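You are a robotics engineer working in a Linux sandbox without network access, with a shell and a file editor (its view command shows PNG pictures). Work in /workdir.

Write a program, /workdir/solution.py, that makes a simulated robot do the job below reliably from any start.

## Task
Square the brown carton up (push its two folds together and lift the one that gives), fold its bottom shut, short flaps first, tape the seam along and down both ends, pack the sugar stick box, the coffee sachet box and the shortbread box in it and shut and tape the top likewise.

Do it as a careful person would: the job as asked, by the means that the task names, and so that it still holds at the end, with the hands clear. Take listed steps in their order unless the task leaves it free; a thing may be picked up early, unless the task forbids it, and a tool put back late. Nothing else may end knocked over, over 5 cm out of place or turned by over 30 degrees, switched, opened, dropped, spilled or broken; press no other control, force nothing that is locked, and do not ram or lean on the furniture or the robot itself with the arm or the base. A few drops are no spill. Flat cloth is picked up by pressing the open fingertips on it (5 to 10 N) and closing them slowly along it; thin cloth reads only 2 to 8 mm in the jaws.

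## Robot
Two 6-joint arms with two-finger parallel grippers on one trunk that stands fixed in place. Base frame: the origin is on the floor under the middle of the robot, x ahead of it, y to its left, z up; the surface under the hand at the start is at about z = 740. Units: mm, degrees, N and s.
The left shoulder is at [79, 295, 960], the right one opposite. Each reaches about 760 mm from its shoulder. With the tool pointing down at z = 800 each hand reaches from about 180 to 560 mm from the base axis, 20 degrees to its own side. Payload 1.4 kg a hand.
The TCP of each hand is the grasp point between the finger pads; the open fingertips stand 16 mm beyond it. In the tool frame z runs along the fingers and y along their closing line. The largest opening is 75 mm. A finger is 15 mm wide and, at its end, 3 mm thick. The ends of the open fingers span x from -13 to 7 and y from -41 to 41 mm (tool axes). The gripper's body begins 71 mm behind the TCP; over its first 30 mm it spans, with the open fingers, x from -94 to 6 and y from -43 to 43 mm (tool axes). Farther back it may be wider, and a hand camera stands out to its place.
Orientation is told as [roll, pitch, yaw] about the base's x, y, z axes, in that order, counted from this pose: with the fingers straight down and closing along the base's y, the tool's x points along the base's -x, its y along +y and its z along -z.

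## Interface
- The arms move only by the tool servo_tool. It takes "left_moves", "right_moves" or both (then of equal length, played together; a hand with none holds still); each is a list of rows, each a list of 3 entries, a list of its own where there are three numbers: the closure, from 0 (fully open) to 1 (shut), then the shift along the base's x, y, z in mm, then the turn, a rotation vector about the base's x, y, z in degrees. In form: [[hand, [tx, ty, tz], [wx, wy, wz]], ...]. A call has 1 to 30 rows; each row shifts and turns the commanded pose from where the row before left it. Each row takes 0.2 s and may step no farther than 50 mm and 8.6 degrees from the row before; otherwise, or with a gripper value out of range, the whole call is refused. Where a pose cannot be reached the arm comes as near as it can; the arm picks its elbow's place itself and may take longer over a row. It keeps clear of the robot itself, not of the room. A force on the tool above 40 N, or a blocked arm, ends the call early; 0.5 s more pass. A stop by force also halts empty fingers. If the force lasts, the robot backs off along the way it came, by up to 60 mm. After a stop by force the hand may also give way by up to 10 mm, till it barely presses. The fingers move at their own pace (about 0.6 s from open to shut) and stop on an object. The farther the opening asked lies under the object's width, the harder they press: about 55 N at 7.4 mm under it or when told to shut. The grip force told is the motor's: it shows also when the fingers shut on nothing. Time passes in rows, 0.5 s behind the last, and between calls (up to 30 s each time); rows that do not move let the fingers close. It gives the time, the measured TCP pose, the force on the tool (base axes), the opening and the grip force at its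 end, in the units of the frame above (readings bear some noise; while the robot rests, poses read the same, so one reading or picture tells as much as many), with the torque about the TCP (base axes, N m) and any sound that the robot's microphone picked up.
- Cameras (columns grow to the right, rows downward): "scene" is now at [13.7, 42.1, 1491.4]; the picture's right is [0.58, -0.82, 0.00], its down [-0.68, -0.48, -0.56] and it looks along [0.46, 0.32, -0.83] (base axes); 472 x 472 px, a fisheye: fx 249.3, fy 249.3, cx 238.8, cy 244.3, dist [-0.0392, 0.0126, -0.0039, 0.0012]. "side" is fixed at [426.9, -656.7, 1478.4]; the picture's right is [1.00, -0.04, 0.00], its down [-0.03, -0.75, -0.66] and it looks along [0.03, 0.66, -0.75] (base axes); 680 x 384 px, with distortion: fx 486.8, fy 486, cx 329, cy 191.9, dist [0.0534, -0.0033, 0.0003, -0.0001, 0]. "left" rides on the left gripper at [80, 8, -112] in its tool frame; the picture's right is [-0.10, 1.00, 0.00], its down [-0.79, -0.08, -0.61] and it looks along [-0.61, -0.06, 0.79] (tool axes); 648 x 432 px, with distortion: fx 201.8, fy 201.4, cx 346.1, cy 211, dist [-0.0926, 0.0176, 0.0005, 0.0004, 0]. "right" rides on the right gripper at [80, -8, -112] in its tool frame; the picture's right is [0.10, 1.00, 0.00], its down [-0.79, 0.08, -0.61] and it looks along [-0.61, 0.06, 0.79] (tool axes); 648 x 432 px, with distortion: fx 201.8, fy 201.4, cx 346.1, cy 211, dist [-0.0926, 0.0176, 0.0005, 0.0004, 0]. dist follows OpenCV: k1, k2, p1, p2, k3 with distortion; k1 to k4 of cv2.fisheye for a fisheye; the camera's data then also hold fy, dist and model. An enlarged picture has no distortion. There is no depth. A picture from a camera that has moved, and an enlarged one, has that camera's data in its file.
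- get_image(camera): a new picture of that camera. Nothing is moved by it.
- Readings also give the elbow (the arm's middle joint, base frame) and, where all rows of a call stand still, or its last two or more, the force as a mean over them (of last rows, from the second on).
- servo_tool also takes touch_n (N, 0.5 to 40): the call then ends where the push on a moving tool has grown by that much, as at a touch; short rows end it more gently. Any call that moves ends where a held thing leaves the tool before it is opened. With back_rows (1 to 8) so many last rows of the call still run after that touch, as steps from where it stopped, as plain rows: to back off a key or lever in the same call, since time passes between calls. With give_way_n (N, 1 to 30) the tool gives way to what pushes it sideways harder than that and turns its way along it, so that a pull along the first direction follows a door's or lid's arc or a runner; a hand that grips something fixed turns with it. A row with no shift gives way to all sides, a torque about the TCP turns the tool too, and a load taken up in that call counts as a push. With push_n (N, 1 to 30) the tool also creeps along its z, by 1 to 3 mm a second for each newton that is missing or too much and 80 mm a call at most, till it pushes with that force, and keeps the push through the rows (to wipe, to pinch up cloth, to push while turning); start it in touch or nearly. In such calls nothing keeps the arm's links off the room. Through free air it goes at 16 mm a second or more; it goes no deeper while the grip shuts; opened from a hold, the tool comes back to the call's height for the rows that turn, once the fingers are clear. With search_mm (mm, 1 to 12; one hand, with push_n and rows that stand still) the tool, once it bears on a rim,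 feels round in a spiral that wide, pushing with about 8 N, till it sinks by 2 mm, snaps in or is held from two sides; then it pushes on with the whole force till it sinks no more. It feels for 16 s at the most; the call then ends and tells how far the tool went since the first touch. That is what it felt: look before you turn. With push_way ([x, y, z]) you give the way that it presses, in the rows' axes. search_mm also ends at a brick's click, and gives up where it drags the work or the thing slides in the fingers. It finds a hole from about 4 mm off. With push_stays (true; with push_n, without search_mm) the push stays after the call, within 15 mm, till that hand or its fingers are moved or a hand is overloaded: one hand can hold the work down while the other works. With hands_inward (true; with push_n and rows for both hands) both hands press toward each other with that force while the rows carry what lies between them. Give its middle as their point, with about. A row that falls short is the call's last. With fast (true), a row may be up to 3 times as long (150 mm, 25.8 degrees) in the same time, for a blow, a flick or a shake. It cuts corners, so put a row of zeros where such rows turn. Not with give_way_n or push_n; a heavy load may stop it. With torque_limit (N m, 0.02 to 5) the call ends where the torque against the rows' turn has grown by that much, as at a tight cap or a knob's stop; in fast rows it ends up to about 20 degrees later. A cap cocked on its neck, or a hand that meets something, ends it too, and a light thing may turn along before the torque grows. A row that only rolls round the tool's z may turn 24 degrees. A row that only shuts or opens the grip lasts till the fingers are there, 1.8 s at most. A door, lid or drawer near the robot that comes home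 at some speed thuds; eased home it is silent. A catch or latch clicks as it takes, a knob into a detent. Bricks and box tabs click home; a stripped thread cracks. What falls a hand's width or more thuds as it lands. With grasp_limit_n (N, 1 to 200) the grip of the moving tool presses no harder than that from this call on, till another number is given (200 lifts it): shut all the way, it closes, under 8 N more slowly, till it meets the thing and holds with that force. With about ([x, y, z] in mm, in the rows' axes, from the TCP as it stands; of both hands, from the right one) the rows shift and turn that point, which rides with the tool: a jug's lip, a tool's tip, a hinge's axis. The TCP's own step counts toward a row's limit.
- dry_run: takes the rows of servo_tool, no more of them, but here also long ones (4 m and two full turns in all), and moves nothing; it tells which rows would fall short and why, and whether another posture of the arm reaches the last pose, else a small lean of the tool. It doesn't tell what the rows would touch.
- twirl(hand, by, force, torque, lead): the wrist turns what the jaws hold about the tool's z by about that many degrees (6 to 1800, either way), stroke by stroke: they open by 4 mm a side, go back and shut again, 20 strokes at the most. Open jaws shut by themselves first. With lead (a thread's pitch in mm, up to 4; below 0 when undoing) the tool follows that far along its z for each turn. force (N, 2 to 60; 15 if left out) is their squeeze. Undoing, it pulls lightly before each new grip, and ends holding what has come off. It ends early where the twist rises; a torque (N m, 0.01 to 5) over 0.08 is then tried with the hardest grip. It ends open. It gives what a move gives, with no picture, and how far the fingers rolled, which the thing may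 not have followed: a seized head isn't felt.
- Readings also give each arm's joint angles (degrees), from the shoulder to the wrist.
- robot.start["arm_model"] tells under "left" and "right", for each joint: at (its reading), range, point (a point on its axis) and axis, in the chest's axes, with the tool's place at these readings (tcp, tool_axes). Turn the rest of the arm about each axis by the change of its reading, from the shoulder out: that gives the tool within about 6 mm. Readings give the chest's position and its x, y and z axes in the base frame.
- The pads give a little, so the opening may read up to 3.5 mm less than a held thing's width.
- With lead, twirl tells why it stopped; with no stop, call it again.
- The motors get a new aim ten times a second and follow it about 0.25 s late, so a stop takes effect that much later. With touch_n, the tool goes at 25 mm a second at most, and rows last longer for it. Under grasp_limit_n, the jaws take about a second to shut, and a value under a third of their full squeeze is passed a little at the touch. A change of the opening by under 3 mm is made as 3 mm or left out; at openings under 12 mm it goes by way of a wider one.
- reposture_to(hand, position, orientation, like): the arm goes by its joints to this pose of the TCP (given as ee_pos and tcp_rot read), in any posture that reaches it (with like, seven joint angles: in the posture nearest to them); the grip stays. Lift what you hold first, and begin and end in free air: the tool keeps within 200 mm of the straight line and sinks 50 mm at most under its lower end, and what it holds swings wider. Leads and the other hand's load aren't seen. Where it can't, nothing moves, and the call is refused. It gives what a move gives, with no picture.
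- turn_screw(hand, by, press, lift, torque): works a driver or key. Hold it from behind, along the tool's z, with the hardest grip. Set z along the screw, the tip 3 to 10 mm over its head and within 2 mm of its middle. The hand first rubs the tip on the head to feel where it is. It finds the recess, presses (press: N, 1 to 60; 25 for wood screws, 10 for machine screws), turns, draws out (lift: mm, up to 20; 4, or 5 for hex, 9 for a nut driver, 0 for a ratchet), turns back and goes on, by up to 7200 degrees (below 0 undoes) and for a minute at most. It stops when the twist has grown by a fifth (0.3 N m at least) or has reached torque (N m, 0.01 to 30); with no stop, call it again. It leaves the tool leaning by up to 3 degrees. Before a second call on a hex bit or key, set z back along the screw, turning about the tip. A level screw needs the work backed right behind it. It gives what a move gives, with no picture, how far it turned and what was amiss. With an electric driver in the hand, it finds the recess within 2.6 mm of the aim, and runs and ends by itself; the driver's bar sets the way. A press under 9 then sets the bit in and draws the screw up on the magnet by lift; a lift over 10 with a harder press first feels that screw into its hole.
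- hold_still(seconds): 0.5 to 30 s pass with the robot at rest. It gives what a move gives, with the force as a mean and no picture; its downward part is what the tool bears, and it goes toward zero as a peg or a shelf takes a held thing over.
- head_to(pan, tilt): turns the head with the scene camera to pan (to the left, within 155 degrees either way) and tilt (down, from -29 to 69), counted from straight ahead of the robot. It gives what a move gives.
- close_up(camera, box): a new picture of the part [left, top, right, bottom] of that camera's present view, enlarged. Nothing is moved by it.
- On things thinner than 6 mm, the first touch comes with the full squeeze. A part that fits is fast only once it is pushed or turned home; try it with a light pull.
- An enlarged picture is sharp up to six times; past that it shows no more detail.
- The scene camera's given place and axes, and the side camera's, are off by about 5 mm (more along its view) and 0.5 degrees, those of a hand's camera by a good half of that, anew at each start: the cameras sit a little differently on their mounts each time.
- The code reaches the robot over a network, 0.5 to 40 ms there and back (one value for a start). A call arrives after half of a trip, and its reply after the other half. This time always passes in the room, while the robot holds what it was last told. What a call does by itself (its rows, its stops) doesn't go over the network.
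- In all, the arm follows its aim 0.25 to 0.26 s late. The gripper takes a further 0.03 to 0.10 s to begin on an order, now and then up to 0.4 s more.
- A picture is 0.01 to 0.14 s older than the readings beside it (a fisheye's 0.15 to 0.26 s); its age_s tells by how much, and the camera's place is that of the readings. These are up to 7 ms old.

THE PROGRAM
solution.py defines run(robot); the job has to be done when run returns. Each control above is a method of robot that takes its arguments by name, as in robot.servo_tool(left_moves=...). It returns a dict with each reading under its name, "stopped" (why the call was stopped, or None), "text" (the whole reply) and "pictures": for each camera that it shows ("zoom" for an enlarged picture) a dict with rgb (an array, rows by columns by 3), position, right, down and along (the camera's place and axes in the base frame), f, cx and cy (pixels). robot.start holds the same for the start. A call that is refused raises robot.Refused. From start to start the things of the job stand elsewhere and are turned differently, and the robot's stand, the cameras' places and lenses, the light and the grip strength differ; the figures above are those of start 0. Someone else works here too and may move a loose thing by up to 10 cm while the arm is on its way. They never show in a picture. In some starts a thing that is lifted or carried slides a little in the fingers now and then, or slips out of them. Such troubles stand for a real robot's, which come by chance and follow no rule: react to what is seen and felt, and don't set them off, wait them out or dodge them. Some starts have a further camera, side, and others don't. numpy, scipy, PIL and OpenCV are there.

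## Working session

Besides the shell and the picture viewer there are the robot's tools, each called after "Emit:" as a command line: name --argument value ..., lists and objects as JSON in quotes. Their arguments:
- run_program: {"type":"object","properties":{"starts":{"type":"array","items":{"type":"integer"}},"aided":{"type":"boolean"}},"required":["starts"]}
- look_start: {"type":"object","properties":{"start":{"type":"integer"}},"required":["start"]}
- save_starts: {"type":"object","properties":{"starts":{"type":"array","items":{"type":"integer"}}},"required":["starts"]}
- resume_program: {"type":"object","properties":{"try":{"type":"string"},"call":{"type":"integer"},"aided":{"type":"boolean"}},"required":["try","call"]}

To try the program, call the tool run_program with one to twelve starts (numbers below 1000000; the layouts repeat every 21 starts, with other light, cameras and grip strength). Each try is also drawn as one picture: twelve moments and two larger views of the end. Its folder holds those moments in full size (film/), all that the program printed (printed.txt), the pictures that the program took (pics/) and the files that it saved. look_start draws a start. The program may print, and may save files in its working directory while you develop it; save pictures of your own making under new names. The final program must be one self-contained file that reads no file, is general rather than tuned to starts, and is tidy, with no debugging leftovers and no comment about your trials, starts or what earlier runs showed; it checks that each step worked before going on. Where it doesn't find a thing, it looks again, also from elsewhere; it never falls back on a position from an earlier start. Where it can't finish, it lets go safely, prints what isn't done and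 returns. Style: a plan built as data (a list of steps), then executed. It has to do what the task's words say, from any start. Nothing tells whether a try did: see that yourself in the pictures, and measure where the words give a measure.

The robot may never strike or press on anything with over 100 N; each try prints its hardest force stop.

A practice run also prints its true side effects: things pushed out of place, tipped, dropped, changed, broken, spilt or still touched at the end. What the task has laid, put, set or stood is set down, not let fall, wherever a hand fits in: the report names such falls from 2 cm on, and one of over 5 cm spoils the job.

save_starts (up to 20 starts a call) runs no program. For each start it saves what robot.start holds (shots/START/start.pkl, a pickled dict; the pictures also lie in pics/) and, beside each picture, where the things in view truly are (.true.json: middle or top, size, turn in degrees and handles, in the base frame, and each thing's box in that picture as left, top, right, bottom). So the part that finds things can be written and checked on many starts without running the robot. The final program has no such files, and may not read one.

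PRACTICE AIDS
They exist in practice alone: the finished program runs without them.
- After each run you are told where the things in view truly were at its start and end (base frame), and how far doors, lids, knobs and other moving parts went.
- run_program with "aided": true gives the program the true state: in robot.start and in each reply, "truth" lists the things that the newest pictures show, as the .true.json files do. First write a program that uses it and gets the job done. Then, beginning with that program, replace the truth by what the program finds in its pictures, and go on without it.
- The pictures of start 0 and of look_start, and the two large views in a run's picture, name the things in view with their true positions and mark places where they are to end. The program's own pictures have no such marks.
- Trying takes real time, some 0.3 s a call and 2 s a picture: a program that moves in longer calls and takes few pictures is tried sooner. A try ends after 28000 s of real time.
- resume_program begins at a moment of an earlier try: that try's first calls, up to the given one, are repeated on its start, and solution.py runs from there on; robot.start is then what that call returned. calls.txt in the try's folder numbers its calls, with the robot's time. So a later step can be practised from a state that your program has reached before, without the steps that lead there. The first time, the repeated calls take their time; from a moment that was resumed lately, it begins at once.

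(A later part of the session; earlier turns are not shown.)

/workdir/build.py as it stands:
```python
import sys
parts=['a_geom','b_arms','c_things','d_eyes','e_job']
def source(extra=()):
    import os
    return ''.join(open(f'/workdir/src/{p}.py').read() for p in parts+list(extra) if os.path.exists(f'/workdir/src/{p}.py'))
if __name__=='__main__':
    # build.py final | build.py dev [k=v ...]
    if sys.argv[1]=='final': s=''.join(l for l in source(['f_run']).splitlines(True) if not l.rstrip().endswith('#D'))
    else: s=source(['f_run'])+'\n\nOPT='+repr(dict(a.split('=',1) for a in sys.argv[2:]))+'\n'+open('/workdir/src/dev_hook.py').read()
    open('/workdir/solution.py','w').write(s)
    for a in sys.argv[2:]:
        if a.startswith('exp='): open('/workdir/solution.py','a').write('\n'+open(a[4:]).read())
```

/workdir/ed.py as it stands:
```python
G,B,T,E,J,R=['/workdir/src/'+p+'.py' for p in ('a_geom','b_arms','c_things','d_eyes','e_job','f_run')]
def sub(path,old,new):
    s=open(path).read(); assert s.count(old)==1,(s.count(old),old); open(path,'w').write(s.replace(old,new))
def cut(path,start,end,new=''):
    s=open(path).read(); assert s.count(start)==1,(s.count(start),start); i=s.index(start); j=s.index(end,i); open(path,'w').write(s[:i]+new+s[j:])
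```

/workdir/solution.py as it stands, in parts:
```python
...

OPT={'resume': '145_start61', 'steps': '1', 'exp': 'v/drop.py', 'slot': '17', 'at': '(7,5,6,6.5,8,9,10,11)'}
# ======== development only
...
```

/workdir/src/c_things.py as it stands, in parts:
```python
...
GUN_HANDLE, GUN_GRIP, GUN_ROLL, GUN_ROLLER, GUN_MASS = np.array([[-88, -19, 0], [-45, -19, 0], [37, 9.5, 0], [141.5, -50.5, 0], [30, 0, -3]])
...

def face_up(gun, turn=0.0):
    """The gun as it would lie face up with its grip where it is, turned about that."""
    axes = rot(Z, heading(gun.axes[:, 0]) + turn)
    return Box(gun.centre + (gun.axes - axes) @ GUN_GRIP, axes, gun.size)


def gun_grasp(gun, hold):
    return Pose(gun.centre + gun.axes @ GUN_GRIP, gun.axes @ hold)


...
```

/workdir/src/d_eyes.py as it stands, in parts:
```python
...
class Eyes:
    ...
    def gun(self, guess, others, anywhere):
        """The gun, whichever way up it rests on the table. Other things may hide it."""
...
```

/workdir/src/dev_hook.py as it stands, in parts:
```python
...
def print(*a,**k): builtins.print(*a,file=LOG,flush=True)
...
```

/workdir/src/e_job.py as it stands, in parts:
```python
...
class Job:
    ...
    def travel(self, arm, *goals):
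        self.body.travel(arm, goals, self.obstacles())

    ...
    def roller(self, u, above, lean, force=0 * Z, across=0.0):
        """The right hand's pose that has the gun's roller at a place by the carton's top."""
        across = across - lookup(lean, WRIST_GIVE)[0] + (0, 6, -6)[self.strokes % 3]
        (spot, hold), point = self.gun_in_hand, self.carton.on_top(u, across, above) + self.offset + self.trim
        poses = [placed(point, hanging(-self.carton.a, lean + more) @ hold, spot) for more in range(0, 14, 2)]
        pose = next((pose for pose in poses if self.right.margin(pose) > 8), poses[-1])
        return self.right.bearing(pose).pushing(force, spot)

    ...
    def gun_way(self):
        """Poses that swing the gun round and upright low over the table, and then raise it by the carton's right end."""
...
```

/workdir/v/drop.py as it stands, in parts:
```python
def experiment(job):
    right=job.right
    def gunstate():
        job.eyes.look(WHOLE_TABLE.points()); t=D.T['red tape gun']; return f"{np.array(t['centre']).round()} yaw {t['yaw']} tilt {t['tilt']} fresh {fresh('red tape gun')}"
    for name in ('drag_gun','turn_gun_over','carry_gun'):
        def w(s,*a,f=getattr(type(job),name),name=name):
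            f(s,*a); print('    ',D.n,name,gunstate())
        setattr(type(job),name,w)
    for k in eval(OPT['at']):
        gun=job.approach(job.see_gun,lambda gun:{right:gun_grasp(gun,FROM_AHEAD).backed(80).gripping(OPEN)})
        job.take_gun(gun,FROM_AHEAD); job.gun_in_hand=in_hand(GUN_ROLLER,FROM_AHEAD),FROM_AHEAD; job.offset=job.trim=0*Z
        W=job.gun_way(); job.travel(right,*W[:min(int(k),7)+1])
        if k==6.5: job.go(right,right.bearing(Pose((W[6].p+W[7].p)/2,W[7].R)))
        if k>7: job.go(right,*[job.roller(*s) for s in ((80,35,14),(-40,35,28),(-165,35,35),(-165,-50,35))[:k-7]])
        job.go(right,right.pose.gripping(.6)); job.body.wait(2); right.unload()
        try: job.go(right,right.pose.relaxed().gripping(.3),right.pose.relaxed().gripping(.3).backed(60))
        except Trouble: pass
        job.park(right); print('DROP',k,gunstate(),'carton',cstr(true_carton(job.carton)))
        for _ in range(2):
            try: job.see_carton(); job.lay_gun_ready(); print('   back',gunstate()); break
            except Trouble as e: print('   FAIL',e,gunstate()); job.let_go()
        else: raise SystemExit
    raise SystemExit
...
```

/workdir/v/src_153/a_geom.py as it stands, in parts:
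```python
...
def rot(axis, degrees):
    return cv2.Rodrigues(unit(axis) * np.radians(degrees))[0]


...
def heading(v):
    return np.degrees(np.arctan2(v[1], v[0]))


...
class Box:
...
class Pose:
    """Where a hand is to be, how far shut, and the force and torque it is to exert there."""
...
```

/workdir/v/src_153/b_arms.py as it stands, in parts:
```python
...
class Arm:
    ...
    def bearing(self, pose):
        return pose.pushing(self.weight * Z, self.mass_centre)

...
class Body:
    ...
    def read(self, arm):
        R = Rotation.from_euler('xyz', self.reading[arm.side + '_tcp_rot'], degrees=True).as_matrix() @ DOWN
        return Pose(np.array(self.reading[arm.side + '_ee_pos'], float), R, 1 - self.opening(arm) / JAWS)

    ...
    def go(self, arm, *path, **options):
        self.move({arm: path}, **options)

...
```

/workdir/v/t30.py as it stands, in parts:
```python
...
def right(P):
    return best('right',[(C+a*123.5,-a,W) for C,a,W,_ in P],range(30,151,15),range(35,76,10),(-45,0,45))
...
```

Emit:
resume_program --try "145_start61" --call 346 --aided true

```text
start 61: the program ran to its end; ended at 714 s after 21 calls; force stops 0; side effects: none; picture: runs/156_start61/film.png
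truly, at the start (base frame, mm): brown carton middle [459.0, -134.0, 742.0], turned -69.0 degrees; sugar stick box middle [308.0, 67.0, 758.0], turned 102.0 degrees; brown carton inside top [418.0, -150.0, 828.0], turned -69.0 degrees; coffee sachet box middle [484.0, 119.0, 760.0], turned -74.0 degrees; shortbread box middle [437.0, 260.0, 757.0], turned -154.0 degrees; brown carton front bottom flap middle [372.0, -167.0, 742.0], turned to 0.0 degrees (shut 90.0, open 0.0); brown carton left bottom flap middle [363.0, -133.0, 749.0], turned to 0.0 degrees (shut 90.0, open 0.0); brown carton back bottom flap middle [433.0, -326.0, 752.0], turned to 0.0 degrees (shut 90.0, open 0.0); brown carton left wall middle [447.0, -101.0, 749.0], turned to 2.0 degrees (shut 90.0, open 0.0); brown carton back wall middle [520.0, -292.0, 752.0], turned to 178.0 degrees (shut 90.0, open 0.0); brown carton front top flap middle [547.0, -100.0, 742.0], turned to 0.0 degrees (shut 90.0, open 0.0); brown carton left top flap middle [531.0, -69.0, 749.0], turned to 0.0 degrees (shut 90.0, open 0.0); brown carton back top flap middle [608.0, -259.0, 752.0], turned to 0.0 degrees (shut 90.0, open 0.0); red tape gun middle [474.0, -510.0, 769.0], turned 14.0 degrees; leaflet middle [795.0, -278.0, 873.0], turned -90.0 degrees
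truly, at the end (base frame, mm): brown carton middle [389.0, -162.0, 876.0], turned -34.0 degrees; sugar stick box middle [290.0, 174.0, 758.0], turned 90.0 degrees; brown carton inside top [437.0, -90.0, 921.0], turned -34.0 degrees; coffee sachet box middle [489.0, 150.0, 760.0], turned -46.0 degrees; shortbread box middle [437.0, 260.0, 757.0], turned -154.0 degrees; red tape gun middle [464.0, -438.0, 769.0], turned 59.0 degrees; brown carton front bottom flap middle [413.0, -126.0, 927.0], turned to 90.1 degrees (shut 90.0, open 0.0); brown carton front top flap middle [389.0, -161.0, 783.0], turned to 0.9 degrees (shut 90.0, open 0.0)
truly, parts that move: brown carton front bottom flap turns from 90 (shut) to 0 (open) degrees: 0 at the start, 0 to 90.1 on the way, 90.1 at the end; brown carton left bottom flap turns from 90 (shut) to 0 (open) degrees: 0 at the start, 0 to 90 on the way, 90 at the end; brown carton back bottom flap turns from 90 (shut) to 0 (open) degrees: 0 at the start, 0 to 90.2 on the way, 90.2 at the end; brown carton left wall turns from 90 (shut) to 0 (open) degrees: 2 at the start, 2 to 2 on the way, 2 at the end; brown carton back wall turns from 90 (shut) to 0 (open) degrees: 178 at the start, 178 to 178 on the way, 178 at the end; brown carton front top flap turns from 90 (shut) to 0 (open) degrees: 0 at the start, 0 to 0.9 on the way, 0.9 at the end; brown carton left top flap turns from 90 (shut) to 0 (open) degrees: 0 at the start, 0 to 0 on the way, 0 at the end; brown carton back top flap turns from 90 (shut) to 0 (open) degrees: 0 at the start, 0 to 0 on the way, 0 at the end
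1 troubles | Could not tip the carton over: the held thing has  | stops 1
```

```bash
cd /workdir; cut -c1-220 runs/156_start61/log.txt
```

```text
resumed 145_start61 346
  stop 352 stopped in row 6 (right hand): the held thing left the tool; the commanded pose is now the measured one
  !! 352 ['experiment:2379', 'f:2349'] the held thing has left the fingers
FAILED tip the carton over: the held thing has left the fingers | 352 (439,-92) yaw -34 tip -2 dz -3 l90 r90 f90 b90
Could not tip the carton over: the held thing has left the fingers.
```

```bash
cd /workdir; python3 - <<'E'
s=open('v/drop.py').read()
s=s.replace("""        W=job.gun_way(); job.travel(right,*W[:min(int(k),7)+1])
        if k==6.5: job.go(right,right.bearing(Pose((W[6].p+W[7].p)/2,W[7].R)))
        if k>7: job.go(right,*[job.roller(*s) for s in ((80,35,14),(-40,35,28),(-165,35,35),(-165,-50,35))[:k-7]])
""","""        try:
            W=job.gun_way(); job.travel(right,*W[:min(int(k),7)+1])
            if k==6.5: job.go(right,right.bearing(Pose((W[6].p+W[7].p)/2,W[7].R)))
            if k>7: job.go(right,*[job.roller(*s) for s in ((80,35,14),(-40,35,28),(-165,35,35),(-165,-50,35))[:k-7]])
        except Slipped: print('real slip')
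""")
open('v/drop.py','w').write(s)
E
python3 build.py dev resume=145_start61 steps=1 exp=v/drop.py slot=17 "at=(7,5,6,6.5,8,9,10,11)"
```

```text
(no output)
```

Emit:
resume_program --try "145_start61" --call 346 --aided true

```text
start 61: the program ran to its end; ended at 790 s after 46 calls; force stops 0; side effects: none; picture: runs/157_start61/film.png
truly, at the start (base frame, mm): brown carton middle [459.0, -134.0, 742.0], turned -69.0 degrees; sugar stick box middle [308.0, 67.0, 758.0], turned 102.0 degrees; brown carton inside top [418.0, -150.0, 828.0], turned -69.0 degrees; coffee sachet box middle [484.0, 119.0, 760.0], turned -74.0 degrees; shortbread box middle [437.0, 260.0, 757.0], turned -154.0 degrees; brown carton front bottom flap middle [372.0, -167.0, 742.0], turned to 0.0 degrees (shut 90.0, open 0.0); brown carton left bottom flap middle [363.0, -133.0, 749.0], turned to 0.0 degrees (shut 90.0, open 0.0); brown carton back bottom flap middle [433.0, -326.0, 752.0], turned to 0.0 degrees (shut 90.0, open 0.0); brown carton left wall middle [447.0, -101.0, 749.0], turned to 2.0 degrees (shut 90.0, open 0.0); brown carton back wall middle [520.0, -292.0, 752.0], turned to 178.0 degrees (shut 90.0, open 0.0); brown carton front top flap middle [547.0, -100.0, 742.0], turned to 0.0 degrees (shut 90.0, open 0.0); brown carton left top flap middle [531.0, -69.0, 749.0], turned to 0.0 degrees (shut 90.0, open 0.0); brown carton back top flap middle [608.0, -259.0, 752.0], turned to 0.0 degrees (shut 90.0, open 0.0); red tape gun middle [474.0, -510.0, 769.0], turned 14.0 degrees; leaflet middle [795.0, -278.0, 873.0], turned -90.0 degrees
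truly, at the end (base frame, mm): brown carton middle [374.0, -151.0, 876.0], turned -35.0 degrees; sugar stick box middle [290.0, 174.0, 758.0], turned 90.0 degrees; brown carton inside top [423.0, -80.0, 921.0], turned -35.0 degrees; coffee sachet box middle [489.0, 150.0, 760.0], turned -46.0 degrees; shortbread box middle [437.0, 260.0, 757.0], turned -154.0 degrees; brown carton front bottom flap middle [398.0, -116.0, 927.0], turned to 90.1 degrees (shut 90.0, open 0.0); brown carton front top flap middle [374.0, -151.0, 783.0], turned to 0.9 degrees (shut 90.0, open 0.0); red tape gun middle [637.0, -404.0, 767.0], turned 137.0 degrees
truly, parts that move: brown carton front bottom flap turns from 90 (shut) to 0 (open) degrees: 0 at the start, 0 to 90.1 on the way, 90.1 at the end; brown carton left bottom flap turns from 90 (shut) to 0 (open) degrees: 0 at the start, 0 to 90 on the way, 89.9 at the end; brown carton back bottom flap turns from 90 (shut) to 0 (open) degrees: 0 at the start, 0 to 90.2 on the way, 90.2 at the end; brown carton left wall turns from 90 (shut) to 0 (open) degrees: 2 at the start, 2 to 88.2 on the way, 88.2 at the end; brown carton back wall turns from 90 (shut) to 0 (open) degrees: 178 at the start, 91.8 to 178 on the way, 91.8 at the end; brown carton front top flap turns from 90 (shut) to 0 (open) degrees: 0 at the start, 0 to 0.9 on the way, 0.9 at the end; brown carton left top flap turns from 90 (shut) to 0 (open) degrees: 0 at the start, 0 to 0 on the way, 0 at the end; brown carton back top flap turns from 90 (shut) to 0 (open) degrees: 0 at the start, 0 to 0.2 on the way, 0.2 at the end
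0 troubles |    FAIL the right hand has not got the gun [ 636.  | stops 0
```

```bash
cd /workdir; cut -c1-220 runs/157_start61/log.txt
```

```text
resumed 145_start61 346
DROP 7 [ 641. -386.  767.] yaw 109.0 tilt 176 fresh False carton (426,-81) yaw -34 l90 r90 f90 b90
   see 360 gun face -1 [(180, 421, 0.38), (90, 264, 0.22)] 
   see 361 gun face -1 [(0, 2120, 0.2), (180, 6134, 0.6), (90, 4242, 0.48)] 
   see 362 gun face -1 [(0, 2088, 0.2), (180, 6072, 0.6), (90, 4243, 0.49)] 
     366 drag_gun [ 562. -398.  767.] yaw 120.0 tilt 176 fresh True
   see 369 gun face -1 [(0, 1823, 0.16), (180, 6350, 0.6), (90, 2851, 0.33)]  moved [-80.  -10.5]
   FAIL the right hand has not got the gun [ 594. -404.  767.] yaw 129.0 tilt 174 fresh True
   see 379 gun face -1 [(180, 5419, 0.64), (90, 2529, 0.37)]  moved [32.6 -5.9]
   FAIL the right hand has not got the gun [ 636. -405.  767.] yaw 137.0 tilt 174 fresh True
```

```bash
cd /workdir; python3 - <<'E'
from ed import *
cut(T,"def face_up(","def gun_grasp(",'''def face_up(gun, turn=0.0):
    """The gun as it would lie face up with its grip where it is, turned about that. Face down, the plate bars the usual grip."""
    axes, grip = rot(Z, heading(gun.axes[:, 0]) + turn), GUN_GRIP if gun.axes[2, 2] > 0 else GUN_HANDLE
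    return Box(gun.centre + gun.axes @ grip - axes @ GUN_GRIP, axes, gun.size)


''')
E
python3 build.py dev resume=145_start61 steps=1 exp=v/drop.py slot=17 "at=(7,5,6,6.5,8,9,10,11)"
```

```text
(no output)
```

Emit:
resume_program --try "145_start61" --call 346 --aided true

```text
start 61: the program ran to its end; ended at 1200 s after 229 calls; force stops 0; side effects: order gun is still touched; picture: runs/158_start61/film.png
truly, at the start (base frame, mm): brown carton middle [459.0, -134.0, 742.0], turned -69.0 degrees; sugar stick box middle [308.0, 67.0, 758.0], turned 102.0 degrees; brown carton inside top [418.0, -150.0, 828.0], turned -69.0 degrees; coffee sachet box middle [484.0, 119.0, 760.0], turned -74.0 degrees; shortbread box middle [437.0, 260.0, 757.0], turned -154.0 degrees; brown carton front bottom flap middle [372.0, -167.0, 742.0], turned to 0.0 degrees (shut 90.0, open 0.0); brown carton left bottom flap middle [363.0, -133.0, 749.0], turned to 0.0 degrees (shut 90.0, open 0.0); brown carton back bottom flap middle [433.0, -326.0, 752.0], turned to 0.0 degrees (shut 90.0, open 0.0); brown carton left wall middle [447.0, -101.0, 749.0], turned to 2.0 degrees (shut 90.0, open 0.0); brown carton back wall middle [520.0, -292.0, 752.0], turned to 178.0 degrees (shut 90.0, open 0.0); brown carton front top flap middle [547.0, -100.0, 742.0], turned to 0.0 degrees (shut 90.0, open 0.0); brown carton left top flap middle [531.0, -69.0, 749.0], turned to 0.0 degrees (shut 90.0, open 0.0); brown carton back top flap middle [608.0, -259.0, 752.0], turned to 0.0 degrees (shut 90.0, open 0.0); red tape gun middle [474.0, -510.0, 769.0], turned 14.0 degrees; leaflet middle [795.0, -278.0, 873.0], turned -90.0 degrees
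truly, at the end (base frame, mm): brown carton middle [324.0, -78.0, 876.0], turned -10.0 degrees; sugar stick box middle [289.0, 176.0, 758.0], turned 90.0 degrees; brown carton inside top [339.0, 7.0, 921.0], turned -10.0 degrees; coffee sachet box middle [489.0, 150.0, 760.0], turned -46.0 degrees; shortbread box middle [437.0, 260.0, 757.0], turned -154.0 degrees; red tape gun middle [235.0, -271.0, 775.0], turned -119.0 degrees
truly, parts that move: brown carton front bottom flap turns from 90 (shut) to 0 (open) degrees: 0 at the start, 0 to 90.1 on the way, 90.1 at the end; brown carton left bottom flap turns from 90 (shut) to 0 (open) degrees: 0 at the start, 0 to 90 on the way, 89.9 at the end; brown carton back bottom flap turns from 90 (shut) to 0 (open) degrees: 0 at the start, 0 to 90.2 on the way, 90.2 at the end; brown carton left wall turns from 90 (shut) to 0 (open) degrees: 2 at the start, 2 to 88.2 on the way, 88.2 at the end; brown carton back wall turns from 90 (shut) to 0 (open) degrees: 178 at the start, 91.8 to 178 on the way, 91.8 at the end; brown carton front top flap turns from 90 (shut) to 0 (open) degrees: 0 at the start, -7.8 to 0.9 on the way, 0.8 at the end; brown carton left top flap turns from 90 (shut) to 0 (open) degrees: 0 at the start, 0 to 0.2 on the way, 0.2 at the end; brown carton back top flap turns from 90 (shut) to 0 (open) degrees: 0 at the start, 0 to 10.2 on the way, 0.9 at the end
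0 troubles |    FAIL the right hand is held back [359. -68. 973 | stops 2
```

```bash
cd /workdir; cut -c1-220 runs/158_start61/log.txt
```

```text
resumed 145_start61 346
DROP 7 [ 603. -378.  767.] yaw 114.0 tilt 176 fresh True carton (385,-54) yaw -34 l90 r90 f90 b90
   see 359 carton moved (438,-93) yaw -34 l86 r86 f90 b90 -> (387,-56) yaw -38 l86 r86 f90 b90
   see 360 gun face -1 [(180, 390, 0.34), (90, 207, 0.17)] 
   see 361 gun face -1 [(180, 5889, 0.59), (90, 2798, 0.25)] 
   see 362 gun face -1 [(180, 5802, 0.58), (90, 2782, 0.25)] 
     368 carry_gun [ 416. -398.  767.] yaw -175.0 tilt 176 fresh True
   see 371 gun face -1 [(0, 3143, 0.32), (180, 8934, 0.76), (90, 3650, 0.46)]  moved [-37.   25.7]
  stop 375 stopped in row 30 (right hand): the arm was blocked; the commanded pose is now the measured one
  stop 376 stopped in row 26 (right hand): the held thing left the tool; the commanded pose is now the measured one
  !! 376 ['turn_gun_over:1821', 'w:2374'] the held thing has left the fingers
   FAIL the held thing has left the fingers [ 431. -601.  789.] yaw -72.0 tilt 90 fresh True
   see 385 gun face 0 [(0, 1552, 0.18), (180, 1089, 0.17), (90, 7394, 0.71)]  moved [  11.3 -205.9]
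     388 drag_gun [ 376. -611.  769.] yaw -87.0 tilt 0 fresh True
   see 391 gun  moved [-49.3  -8.4]
   see 394 gun face 1 [(0, 3448, 0.45), (180, 1746, 0.27), (90, 2731, 0.52)] 
     400 carry_gun [ 466. -426.  769.] yaw 54.0 tilt 0 fresh True
   back [ 466. -426.  769.] yaw 54.0 tilt 0 fresh True
DROP 5 [ 582. -345.  797.] yaw 178.0 tilt 90 fresh True carton (385,-54) yaw -38 l90 r90 f90 b90
   see 417 gun face -1 [(0, 138, 0.16), (180, 370, 0.41), (90, 356, 0.38)] err [ 211.5  -34.4 -175.9]
   see 418 gun face 0 [(0, 1596, 0.17), (180, 4286, 0.42), (90, 6588, 0.56)]  moved [-209.2   33.4]
   see 419 gun face -1 [(0, 1145, 0.16), (180, 3260, 0.41), (90, 3257, 0.47)] err [ 212.7  -30.3 -173.3] moved [210.3 -29.3]
   FAIL the right hand has not got the gun [ 574. -344.  789.] yaw -179.0 tilt 90 fresh True
   see 429 gun face 0 [(180, 3134, 0.28), (90, 6120, 0.52)]  moved [-217.8   32.2]
     432 drag_gun [ 567. -294.  769.] yaw 170.0 tilt 0 fresh True
   see 435 gun  moved [-8.7 49.8]
     443 carry_gun [ 465. -414.  769.] yaw 56.0 tilt 0 fresh True
   back [ 465. -414.  769.] yaw 56.0 tilt 0 fresh True
DROP 6 [ 569. -197.  789.] yaw 113.0 tilt 90 fresh False carton (308,-10) yaw -22 r90 f90 b90
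   see 460 carton moved (387,-55) yaw -38 l86 r86 f90 b90 -> (312,-11) yaw -21 l86 r86 f90 b90
   see 461 gun face 0 [(0, 562, 0.44), (180, 392, 0.3), (90, 1000, 0.93)] 
   see 462 gun face 0 [(0, 6735, 0.51), (180, 4292, 0.32), (90, 11947, 1.06)] 
   see 463 gun face 0 [(0, 6794, 0.52), (180, 4309, 0.33), (90, 12028, 1.07)] 
     466 drag_gun [ 653. -173.  769.] yaw 97.0 tilt 0 fresh True
   see 469 gun  moved [80.  22.6]
     473 drag_gun [ 604. -240.  769.] yaw 101.0 tilt 0 fresh True
   see 476 gun  moved [-48.6 -67.3]
     484 carry_gun [ 465. -419.  769.] yaw 56.0 tilt 0 fresh True
   back [ 465. -419.  769.] yaw 56.0 tilt 0 fresh True
DROP 6.5 [ 680. -131.  769.] yaw 93.0 tilt 0 fresh False carton (309,-4) yaw -20 l90 r90 f90 b90
     509 drag_gun [ 625. -202.  769.] yaw 95.0 tilt 0 fresh True
   see 512 gun  moved [-54.8 -73.1]
     520 carry_gun [ 464. -424.  769.] yaw 57.0 tilt 0 fresh True
   back [ 464. -424.  769.] yaw 57.0 tilt 0 fresh True
DROP 8 [ 341.  -65. 1059.] yaw 140.0 tilt 89 fresh False carton (309,-4) yaw -20 l90 r90 f90 b90
   see 539 gun face 0 [(0, 344, 0.21), (180, 345, 0.21), (90, 365, 0.23)] 
   see 540 gun face 0 [(0, 2730, 0.2), (180, 3076, 0.22), (90, 3371, 0.24)] 
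   see 541 gun face 0 [(0, 2771, 0.2), (180, 3083, 0.21), (90, 3410, 0.24)] 
   FAIL the right hand is held back [355. -71. 978.] yaw 120.0 tilt 85 fresh True
   see 552 gun face 0 [(0, 3271, 0.24), (180, 3585, 0.26), (90, 3818, 0.28)]  moved [ 31.1 -11. ]
     558 drag_gun [342. -75. 970.] yaw 123.0 tilt 90 fresh True
   see 561 gun face 0 [(0, 3457, 0.24), (180, 3899, 0.26), (90, 4408, 0.28)]  moved [-41.7  19.6]
   FAIL the right hand is held back [359. -68. 973.] yaw 124.0 tilt 88 fresh True
```

```bash
cd /workdir && ls && wc -l src/*.py && ls v | head -100
```

```text
__pycache__
bot.py
build.py
dev.py
dry.py
dry2.py
dry3.py
ed.py
fitk.py
geo.py
gun.py
kin.py
lab.py
last.sh
lib0.py
log.txt
looks.py
mont.py
overview.py
pics
pm.py
pr.sh
raw.pkl
runs
s2.py
shots
sm.sh
solution.py
src
srch.py
srch1.py
srch2.py
st.py
start0
stn.py
tk.sh
tp2.py
track.txt
v
vis.py
   280 src/a_geom.py
   313 src/b_arms.py
    78 src/c_things.py
   421 src/d_eyes.py
   187 src/dev_hook.py
  1065 src/e_job.py
    19 src/f_run.py
  2363 total
Q.pkl
a.png
b.png
c1.py
c2.py
c3.py
c4.py
c5.py
c6.py
c7.py
c8.py
c9.py
cams.pkl
cyc.py
drop.py
dry5.txt
e1.py
e3.py
ed1.py
ed10.py
ed11.py
ed12.py
ed13.py
ed14.py
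ed2.py
ed3.py
ed4.py
ed5.py
ed6.py
ed7.py
ed8.py
ed9.py
end.py
erect025.py
f1.py
f2.py
f3.py
f4.py
f5.py
final_144.py
final_154.py
fitbody.py
fl1.py
fl2.pkl
fl2.py
fl3.pkl
fl3.py
fl4.py
g1.py
g2.py
g3.py
g4.py
g5.py
g6.py
g7.py
h1.py
h10.py
h2.py
h3.py
h4.py
h5.py
h6.py
h7.py
h8.py
h9.py
k1.pkl
k1.py
k2.py
l1.py
lay.pkl
m1.py
m2.py
o1
o1.txt
o2
o2.txt
p1.py
p2.py
p3.py
p4.py
q1.py
r1.py
rows.pkl
sh.py
sol.py
src_116
src_118
src_122
src_129
src_133
src_142
src_144
src_153
st.py
t1.py
t10.py
t11.py
t12.py
t13.py
t14.py
```

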